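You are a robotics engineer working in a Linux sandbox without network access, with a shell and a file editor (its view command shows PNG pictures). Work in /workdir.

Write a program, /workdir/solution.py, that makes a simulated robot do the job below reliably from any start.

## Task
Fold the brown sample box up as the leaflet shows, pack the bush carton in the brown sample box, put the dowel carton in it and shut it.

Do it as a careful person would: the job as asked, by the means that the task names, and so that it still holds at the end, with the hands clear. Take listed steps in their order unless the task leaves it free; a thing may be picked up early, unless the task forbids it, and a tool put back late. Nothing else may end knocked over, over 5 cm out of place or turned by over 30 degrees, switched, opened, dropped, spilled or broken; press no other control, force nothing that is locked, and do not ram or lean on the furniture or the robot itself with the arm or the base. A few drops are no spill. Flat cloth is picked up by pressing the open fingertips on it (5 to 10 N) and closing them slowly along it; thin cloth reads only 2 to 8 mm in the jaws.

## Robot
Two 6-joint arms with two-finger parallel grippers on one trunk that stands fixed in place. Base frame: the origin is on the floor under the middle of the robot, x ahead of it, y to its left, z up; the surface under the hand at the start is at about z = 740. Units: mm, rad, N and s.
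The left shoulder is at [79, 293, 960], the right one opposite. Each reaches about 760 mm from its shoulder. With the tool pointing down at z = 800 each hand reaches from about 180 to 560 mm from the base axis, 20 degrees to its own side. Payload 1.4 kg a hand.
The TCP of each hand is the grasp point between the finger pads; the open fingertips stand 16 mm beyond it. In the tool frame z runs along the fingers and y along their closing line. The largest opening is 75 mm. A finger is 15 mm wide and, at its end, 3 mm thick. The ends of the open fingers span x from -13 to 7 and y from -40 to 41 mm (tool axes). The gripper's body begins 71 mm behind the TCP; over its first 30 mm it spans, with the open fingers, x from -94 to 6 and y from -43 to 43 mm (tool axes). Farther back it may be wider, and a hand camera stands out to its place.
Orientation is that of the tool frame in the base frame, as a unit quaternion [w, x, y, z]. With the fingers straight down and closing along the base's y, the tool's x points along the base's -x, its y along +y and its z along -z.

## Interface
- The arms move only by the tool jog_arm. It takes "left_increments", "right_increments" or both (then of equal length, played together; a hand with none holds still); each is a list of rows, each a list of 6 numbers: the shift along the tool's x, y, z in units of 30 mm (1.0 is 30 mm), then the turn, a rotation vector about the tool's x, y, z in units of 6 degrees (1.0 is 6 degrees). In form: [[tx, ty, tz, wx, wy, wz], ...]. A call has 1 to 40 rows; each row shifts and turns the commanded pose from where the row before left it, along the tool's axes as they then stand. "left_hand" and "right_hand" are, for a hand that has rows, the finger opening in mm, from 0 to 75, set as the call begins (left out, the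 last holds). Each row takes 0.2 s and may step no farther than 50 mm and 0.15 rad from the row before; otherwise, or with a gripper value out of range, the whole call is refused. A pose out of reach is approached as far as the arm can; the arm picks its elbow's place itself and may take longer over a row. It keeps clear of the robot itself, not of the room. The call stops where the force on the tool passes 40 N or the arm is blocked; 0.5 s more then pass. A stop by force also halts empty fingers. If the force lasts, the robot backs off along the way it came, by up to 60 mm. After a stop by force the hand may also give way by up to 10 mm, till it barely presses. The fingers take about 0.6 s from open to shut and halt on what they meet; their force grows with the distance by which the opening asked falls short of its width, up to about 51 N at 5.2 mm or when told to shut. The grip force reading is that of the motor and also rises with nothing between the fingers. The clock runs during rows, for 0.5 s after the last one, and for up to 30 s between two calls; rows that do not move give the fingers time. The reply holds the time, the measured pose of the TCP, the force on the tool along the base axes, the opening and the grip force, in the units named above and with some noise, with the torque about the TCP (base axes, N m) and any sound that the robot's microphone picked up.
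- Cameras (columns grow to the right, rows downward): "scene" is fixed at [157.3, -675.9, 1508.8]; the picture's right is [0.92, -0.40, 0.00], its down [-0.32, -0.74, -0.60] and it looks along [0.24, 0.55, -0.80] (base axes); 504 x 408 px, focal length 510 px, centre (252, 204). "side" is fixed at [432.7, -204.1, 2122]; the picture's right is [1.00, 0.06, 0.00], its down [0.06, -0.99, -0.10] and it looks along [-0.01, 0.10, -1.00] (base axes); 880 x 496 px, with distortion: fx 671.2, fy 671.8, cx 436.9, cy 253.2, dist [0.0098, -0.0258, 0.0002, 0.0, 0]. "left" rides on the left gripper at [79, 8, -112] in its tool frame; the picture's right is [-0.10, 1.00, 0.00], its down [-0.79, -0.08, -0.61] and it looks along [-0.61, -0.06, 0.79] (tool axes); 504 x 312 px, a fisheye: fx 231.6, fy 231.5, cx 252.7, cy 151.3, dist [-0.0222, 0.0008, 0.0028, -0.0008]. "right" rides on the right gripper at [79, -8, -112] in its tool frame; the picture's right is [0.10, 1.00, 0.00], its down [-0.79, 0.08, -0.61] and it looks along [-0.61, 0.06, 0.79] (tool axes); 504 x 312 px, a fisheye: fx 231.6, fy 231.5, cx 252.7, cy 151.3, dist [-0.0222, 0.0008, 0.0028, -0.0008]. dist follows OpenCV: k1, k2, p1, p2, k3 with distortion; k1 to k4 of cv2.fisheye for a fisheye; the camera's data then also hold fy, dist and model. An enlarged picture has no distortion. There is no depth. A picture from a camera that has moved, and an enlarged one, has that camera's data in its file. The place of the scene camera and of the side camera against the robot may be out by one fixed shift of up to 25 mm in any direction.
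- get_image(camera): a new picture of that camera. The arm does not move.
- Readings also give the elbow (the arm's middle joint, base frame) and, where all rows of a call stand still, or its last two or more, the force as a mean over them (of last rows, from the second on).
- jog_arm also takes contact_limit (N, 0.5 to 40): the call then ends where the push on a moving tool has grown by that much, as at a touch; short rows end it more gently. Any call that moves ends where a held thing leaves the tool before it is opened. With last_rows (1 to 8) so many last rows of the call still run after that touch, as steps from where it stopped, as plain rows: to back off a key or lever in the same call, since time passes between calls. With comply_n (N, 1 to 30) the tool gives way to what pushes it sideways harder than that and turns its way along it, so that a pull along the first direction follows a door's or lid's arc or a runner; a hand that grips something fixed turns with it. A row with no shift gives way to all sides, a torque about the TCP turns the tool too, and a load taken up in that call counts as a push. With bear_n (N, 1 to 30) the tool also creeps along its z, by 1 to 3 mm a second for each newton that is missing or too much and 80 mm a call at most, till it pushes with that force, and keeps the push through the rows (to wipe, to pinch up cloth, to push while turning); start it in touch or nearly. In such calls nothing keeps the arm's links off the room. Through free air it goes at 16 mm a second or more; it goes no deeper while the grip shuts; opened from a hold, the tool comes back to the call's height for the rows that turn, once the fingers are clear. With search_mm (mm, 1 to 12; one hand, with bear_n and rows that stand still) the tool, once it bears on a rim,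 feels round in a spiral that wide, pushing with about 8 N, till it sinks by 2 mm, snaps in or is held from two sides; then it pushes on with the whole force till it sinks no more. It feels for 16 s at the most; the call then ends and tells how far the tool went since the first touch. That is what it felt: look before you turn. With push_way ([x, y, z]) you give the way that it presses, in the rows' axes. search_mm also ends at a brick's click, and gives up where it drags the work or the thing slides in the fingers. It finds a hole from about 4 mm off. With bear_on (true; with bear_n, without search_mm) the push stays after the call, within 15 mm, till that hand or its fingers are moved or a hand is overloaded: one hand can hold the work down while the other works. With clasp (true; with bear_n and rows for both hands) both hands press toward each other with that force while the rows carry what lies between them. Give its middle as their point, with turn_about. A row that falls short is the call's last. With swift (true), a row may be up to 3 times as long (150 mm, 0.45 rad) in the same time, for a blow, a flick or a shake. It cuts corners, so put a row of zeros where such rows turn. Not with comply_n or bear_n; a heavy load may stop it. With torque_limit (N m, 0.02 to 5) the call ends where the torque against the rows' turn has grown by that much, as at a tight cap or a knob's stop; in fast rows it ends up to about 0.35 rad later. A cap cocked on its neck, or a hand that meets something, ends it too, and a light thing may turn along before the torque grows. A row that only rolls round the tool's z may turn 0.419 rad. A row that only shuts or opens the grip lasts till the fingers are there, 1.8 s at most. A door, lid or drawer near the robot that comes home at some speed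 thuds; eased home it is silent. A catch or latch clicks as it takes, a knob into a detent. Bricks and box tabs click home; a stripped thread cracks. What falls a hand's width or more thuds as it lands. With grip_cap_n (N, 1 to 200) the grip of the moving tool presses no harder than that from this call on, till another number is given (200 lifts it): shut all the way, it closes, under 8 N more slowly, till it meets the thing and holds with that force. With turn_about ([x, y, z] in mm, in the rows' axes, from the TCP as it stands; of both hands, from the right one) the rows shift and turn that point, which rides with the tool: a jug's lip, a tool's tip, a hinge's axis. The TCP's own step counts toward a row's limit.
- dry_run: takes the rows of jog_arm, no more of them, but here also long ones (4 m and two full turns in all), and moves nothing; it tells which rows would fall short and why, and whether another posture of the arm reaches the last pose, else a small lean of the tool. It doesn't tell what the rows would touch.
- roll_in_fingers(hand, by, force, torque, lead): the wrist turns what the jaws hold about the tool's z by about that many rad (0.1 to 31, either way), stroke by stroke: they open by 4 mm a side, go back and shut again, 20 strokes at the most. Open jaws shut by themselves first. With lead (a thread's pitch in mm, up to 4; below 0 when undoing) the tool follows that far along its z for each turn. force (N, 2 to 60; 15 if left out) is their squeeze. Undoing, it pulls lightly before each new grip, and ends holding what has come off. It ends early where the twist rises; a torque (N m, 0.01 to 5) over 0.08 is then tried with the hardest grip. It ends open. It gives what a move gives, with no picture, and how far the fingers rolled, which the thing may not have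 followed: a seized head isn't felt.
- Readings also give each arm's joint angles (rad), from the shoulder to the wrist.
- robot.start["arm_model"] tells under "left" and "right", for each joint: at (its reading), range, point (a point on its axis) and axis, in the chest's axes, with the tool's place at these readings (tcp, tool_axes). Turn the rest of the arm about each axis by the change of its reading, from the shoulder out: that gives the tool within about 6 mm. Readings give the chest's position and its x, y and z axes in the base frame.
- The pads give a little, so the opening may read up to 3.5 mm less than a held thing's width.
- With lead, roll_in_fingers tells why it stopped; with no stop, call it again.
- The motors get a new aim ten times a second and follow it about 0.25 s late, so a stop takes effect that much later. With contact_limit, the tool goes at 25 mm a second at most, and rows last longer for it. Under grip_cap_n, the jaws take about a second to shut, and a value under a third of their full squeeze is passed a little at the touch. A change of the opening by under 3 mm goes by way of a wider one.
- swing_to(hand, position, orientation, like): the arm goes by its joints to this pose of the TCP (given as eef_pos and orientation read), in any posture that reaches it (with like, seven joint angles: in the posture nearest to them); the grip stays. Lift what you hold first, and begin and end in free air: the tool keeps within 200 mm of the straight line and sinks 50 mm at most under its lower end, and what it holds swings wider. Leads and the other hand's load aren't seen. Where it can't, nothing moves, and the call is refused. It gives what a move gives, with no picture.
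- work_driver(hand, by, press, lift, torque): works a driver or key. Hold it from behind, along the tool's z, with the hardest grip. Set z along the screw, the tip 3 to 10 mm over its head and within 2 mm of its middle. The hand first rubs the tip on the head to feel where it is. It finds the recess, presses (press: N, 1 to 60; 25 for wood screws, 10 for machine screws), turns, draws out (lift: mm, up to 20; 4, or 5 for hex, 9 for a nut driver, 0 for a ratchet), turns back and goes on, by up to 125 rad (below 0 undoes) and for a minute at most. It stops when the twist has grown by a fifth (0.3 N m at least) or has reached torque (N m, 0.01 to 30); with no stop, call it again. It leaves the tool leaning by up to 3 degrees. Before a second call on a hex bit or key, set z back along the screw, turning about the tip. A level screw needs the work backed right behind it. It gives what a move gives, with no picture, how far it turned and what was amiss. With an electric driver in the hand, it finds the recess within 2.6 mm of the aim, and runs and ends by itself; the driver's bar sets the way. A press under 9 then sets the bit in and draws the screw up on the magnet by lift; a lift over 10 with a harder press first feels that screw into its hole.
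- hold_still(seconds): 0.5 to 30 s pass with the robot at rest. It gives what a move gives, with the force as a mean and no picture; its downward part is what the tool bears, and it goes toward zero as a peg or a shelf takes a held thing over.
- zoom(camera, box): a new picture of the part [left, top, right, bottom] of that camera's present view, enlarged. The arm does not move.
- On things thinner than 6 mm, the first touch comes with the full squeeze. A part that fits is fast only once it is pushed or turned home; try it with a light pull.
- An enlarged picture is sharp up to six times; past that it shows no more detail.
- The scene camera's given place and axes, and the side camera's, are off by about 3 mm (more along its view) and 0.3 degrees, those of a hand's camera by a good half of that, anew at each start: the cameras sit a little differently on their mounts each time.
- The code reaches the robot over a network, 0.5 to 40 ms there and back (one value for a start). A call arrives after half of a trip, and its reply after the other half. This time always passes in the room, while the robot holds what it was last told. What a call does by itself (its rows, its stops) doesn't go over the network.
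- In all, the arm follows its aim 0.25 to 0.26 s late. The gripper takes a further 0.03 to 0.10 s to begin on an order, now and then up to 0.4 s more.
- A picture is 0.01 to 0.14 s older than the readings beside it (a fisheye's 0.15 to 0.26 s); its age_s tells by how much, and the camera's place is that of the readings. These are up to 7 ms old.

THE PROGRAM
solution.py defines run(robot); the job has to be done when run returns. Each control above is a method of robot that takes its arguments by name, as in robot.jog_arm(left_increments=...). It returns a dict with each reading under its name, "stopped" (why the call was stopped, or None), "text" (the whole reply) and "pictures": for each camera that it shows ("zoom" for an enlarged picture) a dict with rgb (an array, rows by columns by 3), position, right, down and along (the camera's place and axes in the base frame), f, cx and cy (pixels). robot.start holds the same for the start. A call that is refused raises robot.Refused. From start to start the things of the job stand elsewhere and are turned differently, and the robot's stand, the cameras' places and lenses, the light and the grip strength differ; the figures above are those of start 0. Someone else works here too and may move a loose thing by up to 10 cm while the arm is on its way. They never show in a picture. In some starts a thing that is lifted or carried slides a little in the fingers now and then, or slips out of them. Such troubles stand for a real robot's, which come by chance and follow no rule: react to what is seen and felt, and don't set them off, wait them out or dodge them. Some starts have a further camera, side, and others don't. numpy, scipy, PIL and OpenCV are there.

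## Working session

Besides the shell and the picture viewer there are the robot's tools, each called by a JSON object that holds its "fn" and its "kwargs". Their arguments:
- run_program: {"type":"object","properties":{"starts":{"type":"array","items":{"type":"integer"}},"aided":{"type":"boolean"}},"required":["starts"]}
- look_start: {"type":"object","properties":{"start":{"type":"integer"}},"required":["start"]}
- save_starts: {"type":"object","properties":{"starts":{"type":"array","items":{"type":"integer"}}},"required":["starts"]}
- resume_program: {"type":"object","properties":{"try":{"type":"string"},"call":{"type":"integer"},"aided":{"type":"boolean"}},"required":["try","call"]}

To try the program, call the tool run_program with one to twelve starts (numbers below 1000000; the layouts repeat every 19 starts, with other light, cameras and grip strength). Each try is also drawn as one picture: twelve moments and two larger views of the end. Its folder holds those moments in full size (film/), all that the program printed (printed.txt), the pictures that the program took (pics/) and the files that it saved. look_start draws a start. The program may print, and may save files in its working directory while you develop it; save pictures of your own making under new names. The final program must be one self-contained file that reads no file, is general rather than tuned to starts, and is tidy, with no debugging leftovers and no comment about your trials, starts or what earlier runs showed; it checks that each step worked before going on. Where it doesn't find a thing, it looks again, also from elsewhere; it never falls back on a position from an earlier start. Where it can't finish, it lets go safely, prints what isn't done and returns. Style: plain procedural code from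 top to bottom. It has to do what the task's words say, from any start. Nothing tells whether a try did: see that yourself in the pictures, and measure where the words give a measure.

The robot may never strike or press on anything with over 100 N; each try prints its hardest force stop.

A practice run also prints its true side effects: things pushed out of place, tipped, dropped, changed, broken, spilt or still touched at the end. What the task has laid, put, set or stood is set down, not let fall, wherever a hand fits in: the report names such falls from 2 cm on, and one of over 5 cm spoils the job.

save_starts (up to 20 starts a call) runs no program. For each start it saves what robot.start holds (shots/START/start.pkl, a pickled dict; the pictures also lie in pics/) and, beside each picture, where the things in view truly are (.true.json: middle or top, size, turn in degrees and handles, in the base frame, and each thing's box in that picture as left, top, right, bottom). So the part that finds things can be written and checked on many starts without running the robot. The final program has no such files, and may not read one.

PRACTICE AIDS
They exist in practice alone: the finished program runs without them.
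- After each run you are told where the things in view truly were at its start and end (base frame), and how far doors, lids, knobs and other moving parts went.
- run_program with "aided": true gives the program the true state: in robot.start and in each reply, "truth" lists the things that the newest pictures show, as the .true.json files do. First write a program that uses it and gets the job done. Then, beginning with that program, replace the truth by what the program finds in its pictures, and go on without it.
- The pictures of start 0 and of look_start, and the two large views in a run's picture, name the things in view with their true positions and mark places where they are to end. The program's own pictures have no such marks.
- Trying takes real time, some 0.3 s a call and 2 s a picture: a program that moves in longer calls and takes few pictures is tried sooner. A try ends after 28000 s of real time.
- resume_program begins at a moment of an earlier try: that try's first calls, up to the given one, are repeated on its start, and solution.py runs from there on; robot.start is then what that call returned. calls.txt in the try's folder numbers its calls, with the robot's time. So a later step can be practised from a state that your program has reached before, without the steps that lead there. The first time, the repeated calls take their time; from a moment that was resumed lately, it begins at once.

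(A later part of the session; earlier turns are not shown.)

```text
truly, at the end (base frame, mm): brown sample box middle [376.0, -13.0, 741.0], turned 177.0 degrees; bush carton middle [410.0, -11.0, 751.0], turned -93.0 degrees; brown sample box inside top [376.0, -14.0, 743.0], turned 177.0 degrees; dowel carton middle [342.0, -7.0, 751.0], turned 87.0 degrees; brown sample box right front ear middle [317.0, 64.0, 769.0], turned to 89.6 degrees (shut 90.0, open 0.0); brown sample box wall top middle [379.0, 61.0, 797.0], turned to 80.3 degrees (shut 90.0, open 0.0); brown sample box front wall middle [379.0, 64.0, 769.0], turned to 89.6 degrees (shut 90.0, open 0.0); brown sample box inner wall middle [379.0, 57.0, 771.0], turned to 98.8 degrees (shut 90.0, open 0.0); brown sample box lid flap middle [379.0, 53.0, 767.0], turned to 86.7 degrees (shut 90.0, open 0.0); brown sample box left front ear middle [442.0, 58.0, 769.0], turned to 89.6 degrees (shut 90.0, open 0.0); brown sample box right back ear middle [310.0, -83.0, 769.0], turned to 89.6 degrees (shut 90.0, open 0.0); brown sample box right side middle [284.0, -8.0, 769.0], turned to 89.6 degrees (shut 90.0, open 0.0); brown sample box right lid wing middle [289.0, -12.0, 772.0], turned to 90.2 degrees (shut 90.0, open 0.0); brown sample box back wall middle [372.0, -90.0, 769.0], turned to 89.2 degrees (shut 90.0, open 0.0); brown sample box lid middle [376.0, -18.0, 793.0], turned to 93.4 degrees (shut 90.0, open 0.0); brown sample box left back ear middle [435.0, -89.0, 769.0], turned to 89.6 degrees (shut 90.0, open 0.0)
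truly, parts that move: brown sample box back wall turns from 90 (shut) to 0 (open) degrees: -0 at the start, -2 to 90.5 on the way, 89.2 at the end; brown sample box front wall turns from 90 (shut) to 0 (open) degrees: -0 at the start, -1.2 to 90.6 on the way, 89.6 at the end; brown sample box left side turns from 90 (shut) to 0 (open) degrees: -0 at the start, -0 to 142.5 on the way, 89.6 at the end; brown sample box right side turns from 90 (shut) to 0 (open) degrees: -0 at the start, -0 to 141.7 on the way, 89.6 at the end; brown sample box wall top turns from 90 (shut) to 0 (open) degrees: -0 at the start, -0.8 to 81.9 on the way, 80.3 at the end; brown sample box left back ear turns from 90 (shut) to 0 (open) degrees: 0 at the start, -13.4 to 152.5 on the way, 89.6 at the end; brown sample box left front ear turns from 90 (shut) to 0 (open) degrees: -0 at the start, -13.2 to 138 on the way, 89.6 at the end; brown sample box right back ear turns from 90 (shut) to 0 (open) degrees: 0 at the start, -11.5 to 149.9 on the way, 89.6 at the end
The box is folded, packed and shut.

start 86: the program ran to its end; ended at 1093 s after 631 calls; force stops 0; side effects: none; picture: runs/089_start86/film.png
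truly, at the start (base frame, mm): brown sample box middle [472.0, -40.0, 741.0], turned -177.0 degrees; bush carton middle [472.0, 281.0, 748.0], turned -159.0 degrees; brown sample box inside top [472.0, -42.0, 743.0], turned -177.0 degrees; dowel carton middle [574.0, 402.0, 748.0], turned -167.0 degrees; brown sample box right lid wing middle [374.0, -252.0, 741.0], turned to 0.0 degrees (shut 90.0, open 0.0); brown sample box lid flap middle [487.0, -338.0, 741.0], turned to 0.0 degrees (shut 90.0, open 0.0); brown sample box lid middle [482.0, -244.0, 741.0], turned to 0.0 degrees (shut 90.0, open 0.0); brown sample box right back ear middle [358.0, -149.0, 741.0], turned to 0.0 degrees (shut 90.0, open 0.0); brown sample box back wall middle [477.0, -145.0, 741.0], turned to -0.0 degrees (shut 90.0, open 0.0); brown sample box left lid wing middle [590.0, -241.0, 741.0], turned to 0.0 degrees (shut 90.0, open 0.0); brown sample box right side middle [353.0, -46.0, 741.0], turned to -0.0 degrees (shut 90.0, open 0.0)
truly, at the end (base frame, mm): brown sample box middle [379.0, -18.0, 741.0], turned 177.0 degrees; bush carton middle [412.0, -20.0, 751.0], turned 86.0 degrees; brown sample box inside top [379.0, -20.0, 743.0], turned 177.0 degrees; dowel carton middle [343.0, -12.0, 751.0], turned 86.0 degrees; brown sample box right front ear middle [321.0, 59.0, 769.0], turned to 89.6 degrees (shut 90.0, open 0.0); brown sample box wall top middle [383.0, 55.0, 797.0], turned to 79.1 degrees (shut 90.0, open 0.0); brown sample box front wall middle [383.0, 59.0, 769.0], turned to 89.6 degrees (shut 90.0, open 0.0); brown sample box inner wall middle [383.0, 52.0, 771.0], turned to 100.0 degrees (shut 90.0, open 0.0); brown sample box lid flap middle [383.0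, 48.0, 767.0], turned to 86.5 degrees (shut 90.0, open 0.0); brown sample box left front ear middle [445.0, 52.0, 769.0], turned to 89.6 degrees (shut 90.0, open 0.0); brown sample box right back ear middle [312.0, -88.0, 769.0], turned to 89.6 degrees (shut 90.0, open 0.0); brown sample box back wall middle [374.0, -95.0, 769.0], turned to 89.1 degrees (shut 90.0, open 0.0); brown sample box right side middle [287.0, -12.0, 769.0], turned to 89.6 degrees (shut 90.0, open 0.0); brown sample box right lid wing middle [291.0, -16.0, 772.0], turned to 89.2 degrees (shut 90.0, open 0.0); brown sample box lid middle [378.0, -24.0, 793.0], turned to 93.5 degrees (shut 90.0, open 0.0); brown sample box left back ear middle [437.0, -95.0, 769.0], turned to 89.6 degrees (shut 90.0, open 0.0)
truly, parts that move: brown sample box right lid wing turns from 90 (shut) to 0 (open) degrees: 0 at the start, 0 to 150.1 on the way, 89.2 at the end; brown sample box lid flap turns from 90 (shut) to 0 (open) degrees: 0 at the start, 0 to 111.1 on the way, 86.5 at the end; brown sample box lid turns from 90 (shut) to 0 (open) degrees: 0 at the start, -0.8 to 93.5 on the way, 93.5 at the end; brown sample box right back ear turns from 90 (shut) to 0 (open) degrees: 0 at the start, -5.5 to 150.7 on the way, 89.6 at the end; brown sample box back wall turns from 90 (shut) to 0 (open) degrees: -0 at the start, -1.2 to 90.5 on the way, 89.1 at the end; brown sample box left lid wing turns from 90 (shut) to 0 (open) degrees: 0 at the start, 0 to 144.8 on the way, 88.1 at the end; brown sample box right side turns from 90 (shut) to 0 (open) degrees: -0 at the start, -0 to 138.3 on the way, 89.6 at the end; brown sample box right front ear turns from 90 (shut) to 0 (open) degrees: -0 at the start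, -5.3 to 136.3 on the way, 89.6 at the end
The box is folded, packed and shut.

start 87: the program ran to its end; ended at 1295 s after 766 calls; force stops 0; side effects: none; picture: runs/089_start87/film.png
truly, at the start (base frame, mm): brown sample box middle [403.0, -283.0, 741.0], turned -168.0 degrees; bush carton middle [516.0, 273.0, 748.0], turned 172.0 degrees; brown sample box inside top [403.0, -284.0, 743.0], turned -168.0 degrees; dowel carton middle [452.0, 110.0, 748.0], turned 70.0 degrees; brown sample box front wall middle [382.0, -181.0, 741.0], turned to -0.0 degrees (shut 90.0, open 0.0); brown sample box right front ear middle [266.0, -207.0, 741.0], turned to -0.0 degrees (shut 90.0, open 0.0); brown sample box wall top middle [375.0, -150.0, 741.0], turned to -0.0 degrees (shut 90.0, open 0.0); brown sample box inner wall middle [369.0, -121.0, 741.0], turned to -0.0 degrees (shut 90.0, open 0.0); brown sample box right side middle [286.0, -307.0, 741.0], turned to -0.0 degrees (shut 90.0, open 0.0); brown sample box left front ear middle [499.0, -158.0, 741.0], turned to -0.0 degrees (shut 90.0, open 0.0); brown sample box left side middle [520.0, -258.0, 741.0], turned to -0.0 degrees (shut 90.0, open 0.0); brown sample box right back ear middle [308.0, -408.0, 741.0], turned to 0.0 degrees (shut 90.0, open 0.0); brown sample box back wall middle [424.0, -385.0, 741.0], turned to -0.0 degrees (shut 90.0, open 0.0); brown sample box left back ear middle [541.0, -359.0, 741.0], turned to 0.0 degrees (shut 90.0, open 0.0); box leaflet middle [669.0, -179.0, 873.0], turned -91.0 degrees; brown sample box lid middle [445.0, -482.0, 741.0], turned to 0.0 degrees (shut 90.0, open 0.0)
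truly, at the end (base frame, mm): brown sample box middle [378.0, -10.0, 741.0], turned 176.0 degrees; bush carton middle [411.0, -11.0, 751.0], turned 86.0 degrees; brown sample box inside top [378.0, -12.0, 743.0], turned 176.0 degrees; dowel carton middle [342.0, -3.0, 751.0], turned -94.0 degrees; brown sample box right front ear middle [321.0, 67.0, 769.0], turned to 89.6 degrees (shut 90.0, open 0.0); brown sample box wall top middle [383.0, 63.0, 797.0], turned to 79.6 degrees (shut 90.0, open 0.0); brown sample box front wall middle [383.0, 67.0, 769.0], turned to 89.6 degrees (shut 90.0, open 0.0); brown sample box inner wall middle [383.0, 59.0, 771.0], turned to 99.5 degrees (shut 90.0, open 0.0); brown sample box lid flap middle [382.0, 56.0, 767.0], turned to 87.1 degrees (shut 90.0, open 0.0); brown sample box left front ear middle [445.0, 59.0, 769.0], turned to 89.6 degrees (shut 90.0, open 0.0); brown sample box right side middle [286.0, -4.0, 769.0], turned to 89.6 degrees (shut 90.0, open 0.0); brown sample box right back ear middle [311.0, -79.0, 769.0], turned to 89.6 degrees (shut 90.0, open 0.0); brown sample box right lid wing middle [291.0, -7.0, 772.0], turned to 91.3 degrees (shut 90.0, open 0.0); brown sample box back wall middle [373.0, -87.0, 769.0], turned to 89.4 degrees (shut 90.0, open 0.0); brown sample box lid middle [378.0, -16.0, 793.0], turned to 93.0 degrees (shut 90.0, open 0.0); brown sample box left back ear middle [435.0, -88.0, 769.0], turned to 89.6 degrees (shut 90.0, open 0.0)
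truly, parts that move: brown sample box front wall turns from 90 (shut) to 0 (open) degrees: -0 at the start, -2.8 to 91.4 on the way, 89.6 at the end; brown sample box right front ear turns from 90 (shut) to 0 (open) degrees: -0 at the start, -4.8 to 138 on the way, 89.6 at the end; brown sample box wall top turns from 90 (shut) to 0 (open) degrees: -0 at the start, -5 to 81.6 on the way, 79.6 at the end; brown sample box inner wall turns from 90 (shut) to 0 (open) degrees: -0 at the start, -0 to 125.2 on the way, 99.5 at the end; brown sample box right side turns from 90 (shut) to 0 (open) degrees: -0 at the start, -0 to 138 on the way, 89.6 at the end; brown sample box left front ear turns from 90 (shut) to 0 (open) degrees: -0 at the start, -11.7 to 139.3 on the way, 89.6 at the end; brown sample box left side turns from 90 (shut) to 0 (open) degrees: -0 at the start, -0 to 141.8 on the way, 89.6 at the end; brown sample box right back ear turns from 90 (shut) to 0 (open) degrees: 0 at the start, -4.9 to 151.7 on the way, 89.6 at the end
The box is folded, packed and shut.

start 88: the program ran to its end; ended at 1199 s after 704 calls; force stops 0; side effects: none; picture: runs/089_start88/film.png
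truly, at the start (base frame, mm): brown sample box middle [443.0, -142.0, 741.0], turned -163.0 degrees; bush carton middle [572.0, 167.0, 748.0], turned 171.0 degrees; brown sample box inside top [444.0, -144.0, 743.0], turned -163.0 degrees; dowel carton middle [322.0, 197.0, 748.0], turned -34.0 degrees; brown sample box right lid wing middle [400.0, -371.0, 741.0], turned to 0.0 degrees (shut 90.0, open 0.0); brown sample box right back ear middle [359.0, -275.0, 741.0], turned to 0.0 degrees (shut 90.0, open 0.0); brown sample box lid middle [503.0, -336.0, 741.0], turned to 0.0 degrees (shut 90.0, open 0.0); brown sample box lid flap middle [530.0, -427.0, 741.0], turned to 0.0 degrees (shut 90.0, open 0.0); brown sample box right side middle [329.0, -177.0, 741.0], turned to -0.0 degrees (shut 90.0, open 0.0); brown sample box back wall middle [474.0, -242.0, 741.0], turned to -0.0 degrees (shut 90.0, open 0.0); brown sample box left lid wing middle [607.0, -308.0, 741.0], turned to 0.0 degrees (shut 90.0, open 0.0); brown sample box right front ear middle [300.0, -79.0, 741.0], turned to -0.0 degrees (shut 90.0, open 0.0)
truly, at the end (base frame, mm): brown sample box middle [376.0, -20.0, 741.0], turned 176.0 degrees; bush carton middle [408.0, -20.0, 751.0], turned 86.0 degrees; brown sample box inside top [376.0, -22.0, 743.0], turned 176.0 degrees; dowel carton middle [342.0, -11.0, 751.0], turned -95.0 degrees; brown sample box right front ear middle [319.0, 57.0, 769.0], turned to 89.6 degrees (shut 90.0, open 0.0); brown sample box wall top middle [381.0, 53.0, 797.0], turned to 78.5 degrees (shut 90.0, open 0.0); brown sample box front wall middle [381.0, 56.0, 769.0], turned to 89.6 degrees (shut 90.0, open 0.0); brown sample box inner wall middle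 [381.0, 49.0, 771.0], turned to 100.6 degrees (shut 90.0, open 0.0); brown sample box lid flap middle [381.0, 45.0, 767.0], turned to 86.2 degrees (shut 90.0, open 0.0); brown sample box left front ear middle [443.0, 49.0, 769.0], turned to 89.6 degrees (shut 90.0, open 0.0); brown sample box right back ear middle [309.0, -89.0, 769.0], turned to 89.5 degrees (shut 90.0, open 0.0); brown sample box back wall middle [371.0, -97.0, 769.0], turned to 88.8 degrees (shut 90.0, open 0.0); brown sample box right side middle [285.0, -14.0, 769.0], turned to 89.6 degrees (shut 90.0, open 0.0); brown sample box right lid wing middle [289.0, -18.0, 772.0], turned to 89.7 degrees (shut 90.0, open 0.0); brown sample box left back ear middle [434.0, -98.0, 769.0], turned to 89.5 degrees (shut 90.0, open 0.0); brown sample box lid middle [376.0, -26.0, 793.0], turned to 93.8 degrees (shut 90.0, open 0.0)
truly, parts that move: brown sample box right lid wing turns from 90 (shut) to 0 (open) degrees: 0 at the start, 0 to 150.9 on the way, 89.7 at the end; brown sample box right back ear turns from 90 (shut) to 0 (open) degrees: 0 at the start, -6.9 to 152.6 on the way, 89.5 at the end; brown sample box lid turns from 90 (shut) to 0 (open) degrees: 0 at the start, -0.9 to 93.8 on the way, 93.8 at the end; brown sample box lid flap turns from 90 (shut) to 0 (open) degrees: 0 at the start, 0 to 109.2 on the way, 86.2 at the end; brown sample box right side turns from 90 (shut) to 0 (open) degrees: -0 at the start, -0 to 139.5 on the way, 89.6 at the end; brown sample box back wall turns from 90 (shut) to 0 (open) degrees: -0 at the start, -0.4 to 90.5 on the way, 88.8 at the end; brown sample box left lid wing turns from 90 (shut) to 0 (open) degrees: 0 at the start, 0 to 149.5 on the way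, 88.2 at the end; brown sample box right front ear turns from 90 (shut) to 0 (open) degrees: -0 at the start, -6.7 to 137.8 on the way, 89.6 at the end
lift: stopped in row 4 (right hand): the arm was blocked (hand on something outside); the commanded pose is now the measured one
The box is folded, packed and shut.

start 89: the program ran to its end; ended at 1118 s after 644 calls; force stops 0; side effects: none; picture: runs/089_start89/film.png
truly, at the start (base frame, mm): brown sample box middle [360.0, -174.0, 741.0], turned 163.0 degrees; bush carton middle [451.0, 91.0, 748.0], turned 111.0 degrees; brown sample box inside top [360.0, -176.0, 743.0], turned 163.0 degrees; dowel carton middle [587.0, 146.0, 748.0], turned -130.0 degrees; brown sample box front wall middle [391.0, -75.0, 741.0], turned to -0.0 degrees (shut 90.0, open 0.0); brown sample box back wall middle [330.0, -274.0, 741.0], turned to -0.0 degrees (shut 90.0, open 0.0); brown sample box right side middle [247.0, -139.0, 741.0], turned to -0.0 degrees (shut 90.0, open 0.0); brown sample box left side middle [474.0, -209.0, 741.0], turned to -0.0 degrees (shut 90.0, open 0.0); brown sample box wall top middle [400.0, -45.0, 741.0], turned to -0.0 degrees (shut 90.0, open 0.0); brown sample box right front ear middle [277.0, -41.0, 741.0], turned to -0.0 degrees (shut 90.0, open 0.0); brown sample box right back ear middle [216.0, -237.0, 741.0], turned to 0.0 degrees (shut 90.0, open 0.0); brown sample box inner wall middle [409.0, -16.0, 741.0], turned to -0.0 degrees (shut 90.0, open 0.0); brown sample box left front ear middle [504.0, -111.0, 741.0], turned to -0.0 degrees (shut 90.0, open 0.0); brown sample box left back ear middle [444.0, -307.0, 741.0], turned to 0.0 degrees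 (shut 90.0, open 0.0); brown sample box lid middle [300.0, -368.0, 741.0], turned to -0.0 degrees (shut 90.0, open 0.0); brown sample box right lid wing middle [196.0, -340.0, 741.0], turned to 0.0 degrees (shut 90.0, open 0.0)
truly, at the end (base frame, mm): brown sample box middle [376.0, -11.0, 741.0], turned 177.0 degrees; bush carton middle [407.0, -13.0, 751.0], turned 86.0 degrees; brown sample box inside top [376.0, -13.0, 743.0], turned 177.0 degrees; dowel carton middle [341.0, -6.0, 751.0], turned 87.0 degrees; brown sample box right front ear middle [318.0, 66.0, 769.0], turned to 89.6 degrees (shut 90.0, open 0.0); brown sample box wall top middle [381.0, 62.0, 797.0], turned to 79.2 degrees (shut 90.0, open 0.0); brown sample box front wall middle [381.0, 66.0, 769.0], turned to 89.6 degrees (shut 90.0, open 0.0); brown sample box inner wall middle [380.0, 59.0, 771.0], turned to 100.0 degrees (shut 90.0, open 0.0); brown sample box lid flap middle [380.0, 55.0, 767.0], turned to 87.2 degrees (shut 90.0, open 0.0); brown sample box left front ear middle [443.0, 59.0, 769.0], turned to 89.6 degrees (shut 90.0, open 0.0); brown sample box right back ear middle [310.0, -81.0, 769.0], turned to 89.6 degrees (shut 90.0, open 0.0); brown sample box right side middle [285.0, -6.0, 769.0], turned to 89.6 degrees (shut 90.0, open 0.0); brown sample box right lid wing middle [290.0, -9.0, 772.0], turned to 91.4 degrees (shut 90.0, open 0.0); brown sample box back wall middle [372.0, -88.0, 769.0], turned to 89.7 degrees (shut 90.0, open 0.0); brown sample box lid middle [376.0, -16.0, 793.0], turned to 93.0 degrees (shut 90.0, open 0.0); brown sample box left back ear middle [434.0, -88.0, 769.0], turned to 89.6 degrees (shut 90.0, open 0.0)
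truly, parts that move: brown sample box front wall turns from 90 (shut) to 0 (open) degrees: -0 at the start, -2.7 to 92.5 on the way, 89.6 at the end; brown sample box back wall turns from 90 (shut) to 0 (open) degrees: -0 at the start, -0.8 to 90.4 on the way, 89.7 at the end; brown sample box right side turns from 90 (shut) to 0 (open) degrees: -0 at the start, -0 to 140.3 on the way, 89.6 at the end; brown sample box left side turns from 90 (shut) to 0 (open) degrees: -0 at the start, -0 to 142.4 on the way, 89.6 at the end; brown sample box wall top turns from 90 (shut) to 0 (open) degrees: -0 at the start, -0.8 to 80.9 on the way, 79.2 at the end; brown sample box right front ear turns from 90 (shut) to 0 (open) degrees: -0 at the start, -8.5 to 137.9 on the way, 89.6 at the end; brown sample box right back ear turns from 90 (shut) to 0 (open) degrees: 0 at the start, -8.7 to 151.3 on the way, 89.6 at the end; brown sample box inner wall turns from 90 (shut) to 0 (open) degrees: -0 at the start, -0 to 124.9 on the way, 100 at the end
The box is folded, packed and shut.

start 90: the program ran to its end; ended at 1153 s after 648 calls; force stops 0; side effects: none; picture: runs/089_start90/film.png
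truly, at the start (base frame, mm): brown sample box middle [411.0, -92.0, 741.0], turned -162.0 degrees; bush carton middle [638.0, 313.0, 748.0], turned -8.0 degrees; brown sample box inside top [412.0, -94.0, 743.0], turned -162.0 degrees; dowel carton middle [485.0, 258.0, 748.0], turned 49.0 degrees; brown sample box right lid wing middle [374.0, -322.0, 741.0], turned to 0.0 degrees (shut 90.0, open 0.0); brown sample box right back ear middle [330.0, -227.0, 741.0], turned to 0.0 degrees (shut 90.0, open 0.0); brown sample box lid flap middle [505.0, -375.0, 741.0], turned to 0.0 degrees (shut 90.0, open 0.0); brown sample box lid middle [475.0, -285.0, 741.0], turned to 0.0 degrees (shut 90.0, open 0.0); brown sample box back wall middle [444.0, -191.0, 741.0], turned to -0.0 degrees (shut 90.0, open 0.0); brown sample box right side middle [298.0, -130.0, 741.0], turned to -0.0 degrees (shut 90.0, open 0.0); brown sample box left lid wing middle [579.0, -254.0, 741.0], turned to 0.0 degrees (shut 90.0, open 0.0)
truly, at the end (base frame, mm): brown sample box middle [378.0, -18.0, 741.0], turned 178.0 degrees; bush carton middle [412.0, -18.0, 751.0], turned -93.0 degrees; dowel carton middle [343.0, -12.0, 751.0], turned -92.0 degrees; brown sample box wall top middle [381.0, 55.0, 797.0], turned to 80.3 degrees (shut 90.0, open 0.0); brown sample box front wall middle [381.0, 59.0, 769.0], turned to 89.6 degrees (shut 90.0, open 0.0); brown sample box inner wall middle [381.0, 51.0, 771.0], turned to 98.9 degrees (shut 90.0, open 0.0); brown sample box lid flap middle [381.0, 47.0, 767.0], turned to 86.3 degrees (shut 90.0, open 0.0); brown sample box left front ear middle [443.0, 53.0, 769.0], turned to 89.6 degrees (shut 90.0, open 0.0); brown sample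 box right back ear middle [313.0, -89.0, 769.0], turned to 89.5 degrees (shut 90.0, open 0.0); brown sample box back wall middle [375.0, -95.0, 769.0], turned to 88.9 degrees (shut 90.0, open 0.0); brown sample box right side middle [287.0, -14.0, 769.0], turned to 89.6 degrees (shut 90.0, open 0.0); brown sample box right lid wing middle [291.0, -18.0, 772.0], turned to 90.5 degrees (shut 90.0, open 0.0); brown sample box lid middle [378.0, -24.0, 793.0], turned to 93.7 degrees (shut 90.0, open 0.0); brown sample box left back ear middle [437.0, -94.0, 769.0], turned to 89.7 degrees (shut 90.0, open 0.0); brown sample box left lid wing middle [466.0, -25.0, 772.0], turned to 88.1 degrees (shut 90.0, open 0.0); brown sample box left side middle [470.0, -22.0, 769.0], turned to 89.6 degrees (shut 90.0, open 0.0)
truly, parts that move: brown sample box right lid wing turns from 90 (shut) to 0 (open) degrees: 0 at the start, 0 to 153.4 on the way, 90.5 at the end; brown sample box right back ear turns from 90 (shut) to 0 (open) degrees: 0 at the start, -5.3 to 150.5 on the way, 89.5 at the end; brown sample box lid flap turns from 90 (shut) to 0 (open) degrees: 0 at the start, 0 to 111.9 on the way, 86.3 at the end; brown sample box lid turns from 90 (shut) to 0 (open) degrees: 0 at the start, -1.9 to 93.7 on the way, 93.7 at the end; brown sample box back wall turns from 90 (shut) to 0 (open) degrees: -0 at the start, -1.7 to 90.4 on the way, 88.9 at the end; brown sample box right side turns from 90 (shut) to 0 (open) degrees: -0 at the start, -0 to 138.2 on the way, 89.6 at the end; brown sample box left lid wing turns from 90 (shut) to 0 (open) degrees: 0 at the start, 0 to 148.7 on the way, 88.1 at the end; brown sample box inner wall turns from 90 (shut) to 0 (open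) degrees: -0 at the start, -0 to 122.8 on the way, 98.9 at the end
The box is folded, packed and shut.

start 91: the program ran to its end; ended at 1154 s after 661 calls; force stops 0; side effects: none; picture: runs/089_start91/film.png
truly, at the start (base frame, mm): brown sample box middle [425.0, -182.0, 741.0], turned -12.0 degrees; bush carton middle [401.0, 164.0, 748.0], turned 53.0 degrees; brown sample box inside top [425.0, -181.0, 743.0], turned -12.0 degrees; dowel carton middle [608.0, 138.0, 748.0], turned -26.0 degrees; brown sample box left side middle [308.0, -158.0, 741.0], turned to -0.0 degrees (shut 90.0, open 0.0); brown sample box left front ear middle [287.0, -258.0, 741.0], turned to -0.0 degrees (shut 90.0, open 0.0); brown sample box front wall middle [403.0, -284.0, 741.0], turned to -0.0 degrees (shut 90.0, open 0.0); brown sample box left back ear middle [330.0, -57.0, 741.0], turned to 0.0 degrees (shut 90.0, open 0.0); brown sample box wall top middle [397.0, -314.0, 741.0], turned to -0.0 degrees (shut 90.0, open 0.0); brown sample box back wall middle [446.0, -80.0, 741.0], turned to -0.0 degrees (shut 90.0, open 0.0); brown sample box inner wall middle [391.0, -344.0, 741.0], turned to -0.0 degrees (shut 90.0, open 0.0); brown sample box right side middle [541.0, -207.0, 741.0], turned to -0.0 degrees (shut 90.0, open 0.0); brown sample box right front ear middle [520.0, -307.0, 741.0], turned to -0.0 degrees (shut 90.0, open 0.0); brown sample box right back ear middle [562.0, -107.0, 741.0], turned to 0.0 degrees (shut 90.0, open 0.0); brown sample box left lid wing middle [362.0, 42.0, 741.0], turned to 0.0 degrees (shut 90.0, open 0.0); brown sample box lid middle [467.0, 17.0, 741.0], turned to 0.0 degrees (shut 90.0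, open 0.0)
truly, at the end (base frame, mm): brown sample box middle [379.0, 12.0, 741.0], turned 3.0 degrees; bush carton middle [415.0, 8.0, 751.0], turned 93.0 degrees; brown sample box inside top [379.0, 14.0, 743.0], turned 3.0 degrees; dowel carton middle [344.0, 3.0, 751.0], turned -87.0 degrees; brown sample box left front ear middle [321.0, -65.0, 769.0], turned to 89.6 degrees (shut 90.0, open 0.0); brown sample box wall top middle [383.0, -62.0, 797.0], turned to 78.6 degrees (shut 90.0, open 0.0); brown sample box front wall middle [383.0, -65.0, 769.0], turned to 89.6 degrees (shut 90.0, open 0.0); brown sample box inner wall middle [383.0, -58.0, 771.0], turned to 100.5 degrees (shut 90.0, open 0.0); brown sample box lid flap middle [383.0, -54.0, 767.0], turned to 87.2 degrees (shut 90.0, open 0.0); brown sample box right front ear middle [445.0, -58.0, 769.0], turned to 89.6 degrees (shut 90.0, open 0.0); brown sample box left back ear middle [313.0, 82.0, 769.0], turned to 89.6 degrees (shut 90.0, open 0.0); brown sample box left side middle [288.0, 7.0, 769.0], turned to 89.6 degrees (shut 90.0, open 0.0); brown sample box back wall middle [375.0, 88.0, 769.0], turned to 89.7 degrees (shut 90.0, open 0.0); brown sample box left lid wing middle [294.0, 11.0, 772.0], turned to 93.8 degrees (shut 90.0, open 0.0); brown sample box lid middle [379.0, 17.0, 793.0], turned to 93.0 degrees (shut 90.0, open 0.0); brown sample box right back ear middle [438.0, 88.0, 769.0], turned to 89.6 degrees (shut 90.0, open 0.0)
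truly, parts that move: brown sample box left side turns from 90 (shut) to 0 (open) degrees: -0 at the start, -0 to 141.8 on the way, 89.6 at the end; brown sample box left front ear turns from 90 (shut) to 0 (open) degrees: -0 at the start, -11.6 to 136.3 on the way, 89.6 at the end; brown sample box front wall turns from 90 (shut) to 0 (open) degrees: -0 at the start, -0.9 to 90.6 on the way, 89.6 at the end; brown sample box left back ear turns from 90 (shut) to 0 (open) degrees: 0 at the start, -11.8 to 151 on the way, 89.6 at the end; brown sample box wall top turns from 90 (shut) to 0 (open) degrees: -0 at the start, -0.5 to 79.8 on the way, 78.6 at the end; brown sample box back wall turns from 90 (shut) to 0 (open) degrees: -0 at the start, -1.8 to 90.4 on the way, 89.7 at the end; brown sample box inner wall turns from 90 (shut) to 0 (open) degrees: -0 at the start, -0.1 to 123.6 on the way, 100.5 at the end; brown sample box right side turns from 90 (shut) to 0 (open) degrees: -0 at the start, -0 to 142 on the way, 89.6 at the end
The box is folded, packed and shut.

start 92: the program ran to its end; ended at 1136 s after 659 calls; force stops 0; side effects: none; picture: runs/089_start92/film.png
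truly, at the start (base frame, mm): brown sample box middle [335.0, -211.0, 741.0], turned 158.0 degrees; bush carton middle [443.0, 118.0, 748.0], turned -102.0 degrees; brown sample box inside top [335.0, -212.0, 743.0], turned 158.0 degrees; dowel carton middle [605.0, 48.0, 748.0], turned 36.0 degrees; brown sample box back wall middle [295.0, -307.0, 741.0], turned to -0.0 degrees (shut 90.0, open 0.0); brown sample box right side middle [225.0, -165.0, 741.0], turned to -0.0 degrees (shut 90.0, open 0.0); brown sample box front wall middle [375.0, -114.0, 741.0], turned to -0.0 degrees (shut 90.0, open 0.0); brown sample box left side middle [445.0, -256.0, 741.0], turned to -0.0 degrees (shut 90.0, open 0.0); brown sample box right back ear middle [186.0, -260.0, 741.0], turned to 0.0 degrees (shut 90.0, open 0.0); brown sample box wall top middle [387.0, -86.0, 741.0], turned to -0.0 degrees (shut 90.0, open 0.0); brown sample box left back ear middle [406.0, -351.0, 741.0], turned to 0.0 degrees (shut 90.0, open 0.0); brown sample box right front ear middle [264.0, -71.0, 741.0], turned to -0.0 degrees (shut 90.0, open 0.0); brown sample box left front ear middle [484.0, -162.0, 741.0], turned to -0.0 degrees (shut 90.0, open 0.0); brown sample box inner wall middle [398.0, -58.0, 741.0], turned to -0.0 degrees (shut 90.0, open 0.0); brown sample box lid middle [257.0, -399.0, 741.0], turned to 0.0 degrees (shut 90.0, open 0.0); brown sample box right lid wing middle [156.0, -360.0, 741.0], turned to 0.0 degrees (shut 90.0, open 0.0)
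truly, at the end (base frame, mm): brown sample box middle [379.0, -10.0, 741.0], turned 177.0 degrees; bush carton middle [412.0, -6.0, 751.0], turned 86.0 degrees; brown sample box inside top [378.0, -12.0, 743.0], turned 177.0 degrees; dowel carton middle [344.0, -5.0, 751.0], turned -94.0 degrees; brown sample box right front ear middle [320.0, 67.0, 769.0], turned to 89.6 degrees (shut 90.0, open 0.0); brown sample box wall top middle [383.0, 63.0, 797.0], turned to 78.7 degrees (shut 90.0, open 0.0); brown sample box front wall middle [383.0, 67.0, 769.0], turned to 89.6 degrees (shut 90.0, open 0.0); brown sample box inner wall middle [382.0, 59.0, 771.0], turned to 100.4 degrees (shut 90.0, open 0.0); brown sample box lid flap middle [382.0, 55.0, 768.0], turned to 86.1 degrees (shut 90.0, open 0.0); brown sample box left front ear middle [445.0, 60.0, 769.0], turned to 89.6 degrees (shut 90.0, open 0.0); brown sample box right back ear middle [312.0, -80.0, 769.0], turned to 89.5 degrees (shut 90.0, open 0.0); brown sample box right side middle [287.0, -5.0, 769.0], turned to 89.6 degrees (shut 90.0, open 0.0); brown sample box back wall middle [374.0, -87.0, 769.0], turned to 88.4 degrees (shut 90.0, open 0.0); brown sample box right lid wing middle [291.0, -9.0, 773.0], turned to 89.5 degrees (shut 90.0, open 0.0); brown sample box lid middle [378.0, -17.0, 794.0], turned to 93.9 degrees (shut 90.0, open 0.0); brown sample box left back ear middle [437.0, -87.0, 769.0], turned to 89.5 degrees (shut 90.0, open 0.0)
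truly, parts that move: brown sample box back wall turns from 90 (shut) to 0 (open) degrees: -0 at the start, -1 to 90.4 on the way, 88.4 at the end; brown sample box right side turns from 90 (shut) to 0 (open) degrees: -0 at the start, -0 to 140.1 on the way, 89.6 at the end; brown sample box front wall turns from 90 (shut) to 0 (open) degrees: -0 at the start, -1 to 92.8 on the way, 89.6 at the end; brown sample box left side turns from 90 (shut) to 0 (open) degrees: -0 at the start, -0 to 143.2 on the way, 89.6 at the end; brown sample box right back ear turns from 90 (shut) to 0 (open) degrees: 0 at the start, -8.3 to 149.9 on the way, 89.5 at the end; brown sample box wall top turns from 90 (shut) to 0 (open) degrees: -0 at the start, -0.7 to 80.4 on the way, 78.7 at the end; brown sample box left back ear turns from 90 (shut) to 0 (open) degrees: 0 at the start, -14.9 to 153 on the way, 89.5 at the end; brown sample box right front ear turns from 90 (shut) to 0 (open) degrees: -0 at the start, -8.1 to 137 on the way, 89.6 at the end
The box is folded, packed and shut.

start 93: the program ran to its end; ended at 1500 s after 898 calls; force stops 4, the hardest at 50 N; side effects: none; picture: runs/089_start93/film.png
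truly, at the start (base frame, mm): brown sample box middle [346.0, -152.0, 741.0], turned -156.0 degrees; bush carton middle [570.0, 213.0, 748.0], turned -19.0 degrees; brown sample box inside top [346.0, -153.0, 743.0], turned -156.0 degrees; dowel carton middle [610.0, 92.0, 748.0], turned -178.0 degrees; brown sample box back wall middle [388.0, -247.0, 741.0], turned to -0.0 degrees (shut 90.0, open 0.0); brown sample box right side middle [237.0, -200.0, 741.0], turned to -0.0 degrees (shut 90.0, open 0.0); brown sample box right back ear middle [279.0, -294.0, 741.0], turned to 0.0 degrees (shut 90.0, open 0.0); brown sample box left side middle [455.0, -103.0, 741.0], turned to -0.0 degrees (shut 90.0, open 0.0); brown sample box front wall middle [303.0, -56.0, 741.0], turned to -0.0 degrees (shut 90.0, open 0.0); brown sample box left back ear middle [496.0, -197.0, 741.0], turned to 0.0 degrees (shut 90.0, open 0.0); brown sample box lid middle [428.0, -337.0, 741.0], turned to 0.0 degrees (shut 90.0, open 0.0); brown sample box right front ear middle [195.0, -106.0, 741.0], turned to -0.0 degrees (shut 90.0, open 0.0); brown sample box wall top middle [291.0, -28.0, 741.0], turned to -0.0 degrees (shut 90.0, open 0.0); brown sample box right lid wing middle [331.0, -384.0, 741.0], turned to 0.0 degrees (shut 90.0, open 0.0); brown sample box left front ear middle [413.0, -9.0, 741.0], turned to -0.0 degrees (shut 90.0, open 0.0); brown sample box left lid wing middle [528.0, -297.0, 741.0], turned to 0.0 degrees (shut 90.0, open 0.0)
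truly, at the end (base frame, mm): brown sample box middle [380.0, -16.0, 741.0], turned 177.0 degrees; bush carton middle [413.0, -14.0, 751.0], turned -93.0 degrees; brown sample box inside top [380.0, -17.0, 743.0], turned 177.0 degrees; dowel carton middle [345.0, -11.0, 751.0], turned 86.0 degrees; brown sample box right front ear middle [321.0, 61.0, 769.0], turned to 89.6 degrees (shut 90.0, open 0.0); brown sample box wall top middle [384.0, 58.0, 797.0], turned to 79.3 degrees (shut 90.0, open 0.0); brown sample box front wall middle [384.0, 61.0, 769.0], turned to 89.6 degrees (shut 90.0, open 0.0); brown sample box inner wall middle [383.0, 54.0, 771.0], turned to 99.8 degrees (shut 90.0, open 0.0); brown sample box lid flap middle [383.0, 50.0, 767.0], turned to 87.0 degrees (shut 90.0, open 0.0); brown sample box left front ear middle [446.0, 55.0, 769.0], turned to 89.6 degrees (shut 90.0, open 0.0); brown sample box right side middle [288.0, -11.0, 769.0], turned to 89.6 degrees (shut 90.0, open 0.0); brown sample box right lid wing middle [293.0, -15.0, 772.0], turned to 91.2 degrees (shut 90.0, open 0.0); brown sample box right back ear middle [314.0, -86.0, 769.0], turned to 89.6 degrees (shut 90.0, open 0.0); brown sample box back wall middle [376.0, -92.0, 769.0], turned to 89.5 degrees (shut 90.0, open 0.0); brown sample box lid middle [380.0, -21.0, 793.0], turned to 93.1 degrees (shut 90.0, open 0.0); brown sample box left back ear middle [439.0, -92.0, 769.0], turned to 89.6 degrees (shut 90.0, open 0.0)
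truly, parts that move: brown sample box back wall turns from 90 (shut) to 0 (open) degrees: -0 at the start, -0.9 to 90.4 on the way, 89.5 at the end; brown sample box right side turns from 90 (shut) to 0 (open) degrees: -0 at the start, -0 to 140.8 on the way, 89.6 at the end; brown sample box right back ear turns from 90 (shut) to 0 (open) degrees: 0 at the start, -9.8 to 151.8 on the way, 89.6 at the end; brown sample box left side turns from 90 (shut) to 0 (open) degrees: -0 at the start, -0 to 140.7 on the way, 89.6 at the end; brown sample box front wall turns from 90 (shut) to 0 (open) degrees: -0 at the start, -2.4 to 90.6 on the way, 89.6 at the end; brown sample box left back ear turns from 90 (shut) to 0 (open) degrees: 0 at the start, -9.5 to 152.9 on the way, 89.6 at the end; brown sample box lid turns from 90 (shut) to 0 (open) degrees: 0 at the start, -0.5 to 93.1 on the way, 93.1 at the end; brown sample box right front ear turns from 90 (shut) to 0 (open) degrees: -0 at the start, -9.6 to 137.9 on the way, 89.6 at the end
lift: stopped in row 2 (right hand): the force on the tool passed its limit at 50 N (the readings are from after the stop); the commanded pose is now the measured one
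lift: stopped in row 2 (right hand): the force on the tool passed its limit at 46 N (the readings are from after the stop); the commanded pose is now the measured one
glance: the right hand cannot reach its goal
could not draw back: a row fell short
could not draw back: a row fell short
lift: stopped in row 2 (right hand): the force on the tool passed its limit at 40 N (the readings are from after the stop); the commanded pose is now the measured one
lift: stopped in row 2 (right hand): the force on the tool passed its limit at 40 N (the readings are from after the stop); the commanded pose is now the measured one
The box is folded, packed and shut.

start 94: the program ran to its end; ended at 1212 s after 700 calls; force stops 0; side effects: none; picture: runs/089_start94/film.png
truly, at the start (base frame, mm): brown sample box middle [310.0, -222.0, 741.0], turned 174.0 degrees; bush carton middle [609.0, 148.0, 748.0], turned -31.0 degrees; brown sample box inside top [310.0, -224.0, 743.0], turned 174.0 degrees; dowel carton middle [449.0, 108.0, 748.0], turned 160.0 degrees; brown sample box back wall middle [300.0, -326.0, 741.0], turned to -0.0 degrees (shut 90.0, open 0.0); brown sample box right side middle [192.0, -211.0, 741.0], turned to -0.0 degrees (shut 90.0, open 0.0); brown sample box left side middle [429.0, -234.0, 741.0], turned to -0.0 degrees (shut 90.0, open 0.0); brown sample box front wall middle [320.0, -119.0, 741.0], turned to -0.0 degrees (shut 90.0, open 0.0); brown sample box right back ear middle [182.0, -313.0, 741.0], turned to 0.0 degrees (shut 90.0, open 0.0); brown sample box left back ear middle [419.0, -336.0, 741.0], turned to 0.0 degrees (shut 90.0, open 0.0); brown sample box wall top middle [323.0, -88.0, 741.0], turned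 to -0.0 degrees (shut 90.0, open 0.0); brown sample box lid middle [291.0, -425.0, 741.0], turned to 0.0 degrees (shut 90.0, open 0.0); brown sample box right front ear middle [202.0, -109.0, 741.0], turned to -0.0 degrees (shut 90.0, open 0.0); brown sample box left front ear middle [439.0, -132.0, 741.0], turned to -0.0 degrees (shut 90.0, open 0.0); brown sample box inner wall middle [326.0, -58.0, 741.0], turned to -0.0 degrees (shut 90.0, open 0.0); brown sample box right lid wing middle [183.0, -418.0, 741.0], turned to 0.0 degrees (shut 90.0, open 0.0)
truly, at the end (base frame, mm): brown sample box middle [377.0, -16.0, 741.0], turned 177.0 degrees; bush carton middle [412.0, -16.0, 751.0], turned -93.0 degrees; brown sample box inside top [377.0, -18.0, 743.0], turned 177.0 degrees; dowel carton middle [344.0, -10.0, 751.0], turned 86.0 degrees; brown sample box right front ear middle [319.0, 60.0, 769.0], turned to 89.6 degrees (shut 90.0, open 0.0); brown sample box wall top middle [382.0, 57.0, 797.0], turned to 78.8 degrees (shut 90.0, open 0.0); brown sample box front wall middle [382.0, 60.0, 769.0], turned to 89.6 degrees (shut 90.0, open 0.0); brown sample box inner wall middle [381.0, 53.0, 771.0], turned to 100.3 degrees (shut 90.0, open 0.0); brown sample box lid flap middle [381.0, 49.0, 767.0], turned to 86.7 degrees (shut 90.0, open 0.0); brown sample box left front ear middle [444.0, 53.0, 769.0], turned to 89.6 degrees (shut 90.0, open 0.0); brown sample box right back ear middle [311.0, -86.0, 769.0], turned to 89.6 degrees (shut 90.0, open 0.0); brown sample box back wall middle [373.0, -93.0, 769.0], turned to 89.2 degrees (shut 90.0, open 0.0); brown sample box right side middle [286.0, -11.0, 769.0], turned to 89.6 degrees (shut 90.0,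 open 0.0); brown sample box right lid wing middle [290.0, -15.0, 772.0], turned to 90.1 degrees (shut 90.0, open 0.0); brown sample box lid middle [377.0, -22.0, 793.0], turned to 93.4 degrees (shut 90.0, open 0.0); brown sample box left back ear middle [435.0, -93.0, 769.0], turned to 89.6 degrees (shut 90.0, open 0.0)
truly, parts that move: brown sample box back wall turns from 90 (shut) to 0 (open) degrees: -0 at the start, -1 to 90.5 on the way, 89.2 at the end; brown sample box right side turns from 90 (shut) to 0 (open) degrees: -0 at the start, -0 to 140.5 on the way, 89.6 at the end; brown sample box left side turns from 90 (shut) to 0 (open) degrees: -0 at the start, -0 to 141.8 on the way, 89.6 at the end; brown sample box front wall turns from 90 (shut) to 0 (open) degrees: -0 at the start, -0.4 to 90.7 on the way, 89.6 at the end; brown sample box right back ear turns from 90 (shut) to 0 (open) degrees: 0 at the start, -9.2 to 150.1 on the way, 89.6 at the end; brown sample box left back ear turns from 90 (shut) to 0 (open) degrees: 0 at the start, -11.9 to 153.6 on the way, 89.6 at the end; brown sample box wall top turns from 90 (shut) to 0 (open) degrees: -0 at the start, -0.7 to 80.3 on the way, 78.8 at the end; brown sample box lid turns from 90 (shut) to 0 (open) degrees: 0 at the start, -1.3 to 93.4 on the way, 93.4 at the end
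The box is folded, packed and shut.
```

```bash
cd /workdir; cmp solution.py dev/keep/solution_089.py && echo same; ls runs/089_start93 runs/089_start93/film; cat dev/m.py; python3 -c "
from PIL import Image; print(Image.open('runs/089_start93/film.png').size)"
```

```text
same
runs/089_start93:
calls.txt
film
film.png
pics
printed.txt
solution.py

runs/089_start93/film:
00_0s.png
01_49s.png
02_100s.png
03_143s.png
04_223s.png
05_344s.png
06_533s.png
07_694s.png
08_858s.png
09_1006s.png
10_1239s.png
11_1500s.png
import sys,cv2,numpy as np
# usage: m.py out ncols scale files...
out=sys.argv[1];n=int(sys.argv[2]);sc=float(sys.argv[3])
ims=[]
for f in sys.argv[4:]:
    im=cv2.imread(f)
    if sc!=1: im=cv2.resize(im,None,fx=sc,fy=sc,interpolation=cv2.INTER_CUBIC if sc>1 else cv2.INTER_AREA)
    cv2.putText(im,f.split('/')[-1][:-4],(3,13),0,0.45,(0,0,255),1)
    ims.append(im)
H=max(i.shape[0] for i in ims);W=max(i.shape[1] for i in ims)
ims=[cv2.copyMakeBorder(i,0,H-i.shape[0],0,W-i.shape[1],0) for i in ims]
while len(ims)%n: ims.append(np.zeros_like(ims[0]))
cv2.imwrite(out,np.vstack([np.hstack(ims[k:k+n]) for k in range(0,len(ims),n)]))
(1280, 1000)
```

View /workdir/runs/089_start93/film.png

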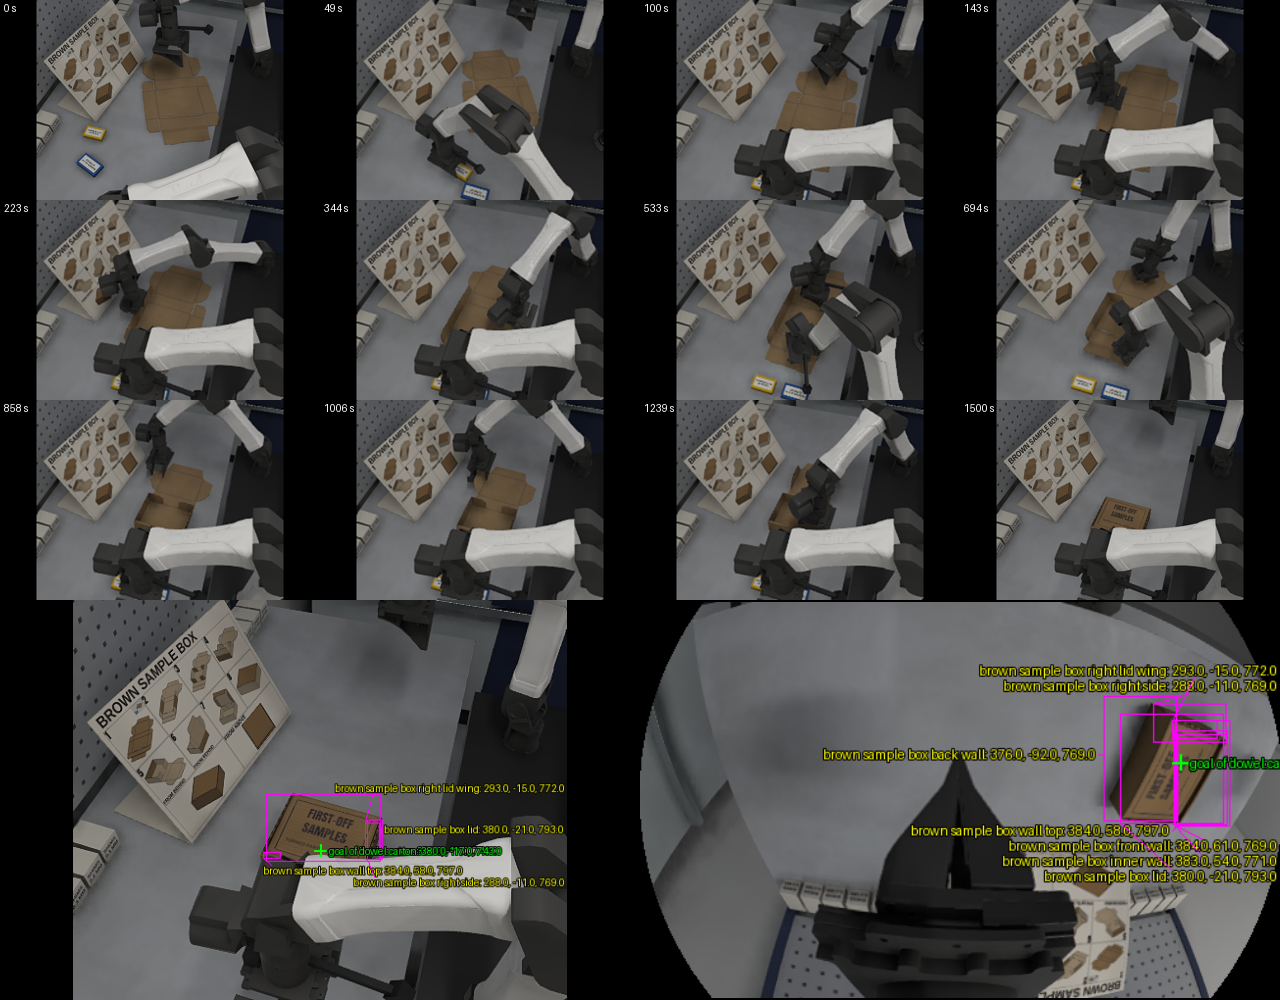

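```bash
cd /workdir; python3 - <<'E'
import glob,cv2,numpy as np
ims=[]
for s in range(83,95):
    f=sorted(glob.glob(f'runs/089_start{s}/pics/*.png'),key=lambda p:int(p.split('/')[-1].split('_')[0]))[-1]
    im=cv2.imread(f);im=cv2.convertScaleAbs(im,alpha=170/max(np.percentile(im,90),60))[:250,60:444]
    cv2.putText(im,f'{s} {f.split("/")[-1][:-4]}',(3,14),0,0.5,(0,0,255),1);ims.append(im)
cv2.imwrite('dev/v/a.png',np.vstack([np.hstack(ims[k:k+4]) for k in (0,4,8)]))
E
grep -c . runs/089_start*/printed.txt; grep -n -i "thud\|fell\|left the tool" runs/089_start*/calls.txt | cut -c1-170 | head -30; head -5 runs/089_start83/calls.txt | cut -c1-200
```

```text
runs/089_start83/printed.txt:5
runs/089_start84/printed.txt:2
runs/089_start85/printed.txt:1
runs/089_start86/printed.txt:1
runs/089_start87/printed.txt:1
runs/089_start88/printed.txt:2
runs/089_start89/printed.txt:1
runs/089_start90/printed.txt:1
runs/089_start91/printed.txt:1
runs/089_start92/printed.txt:1
runs/089_start93/printed.txt:8
runs/089_start94/printed.txt:1
1 1.9 s jog_arm
2 1.9 s get_image
3 2.0 s get_image
4 3.5 s jog_arm
5 3.5 s get_image
```

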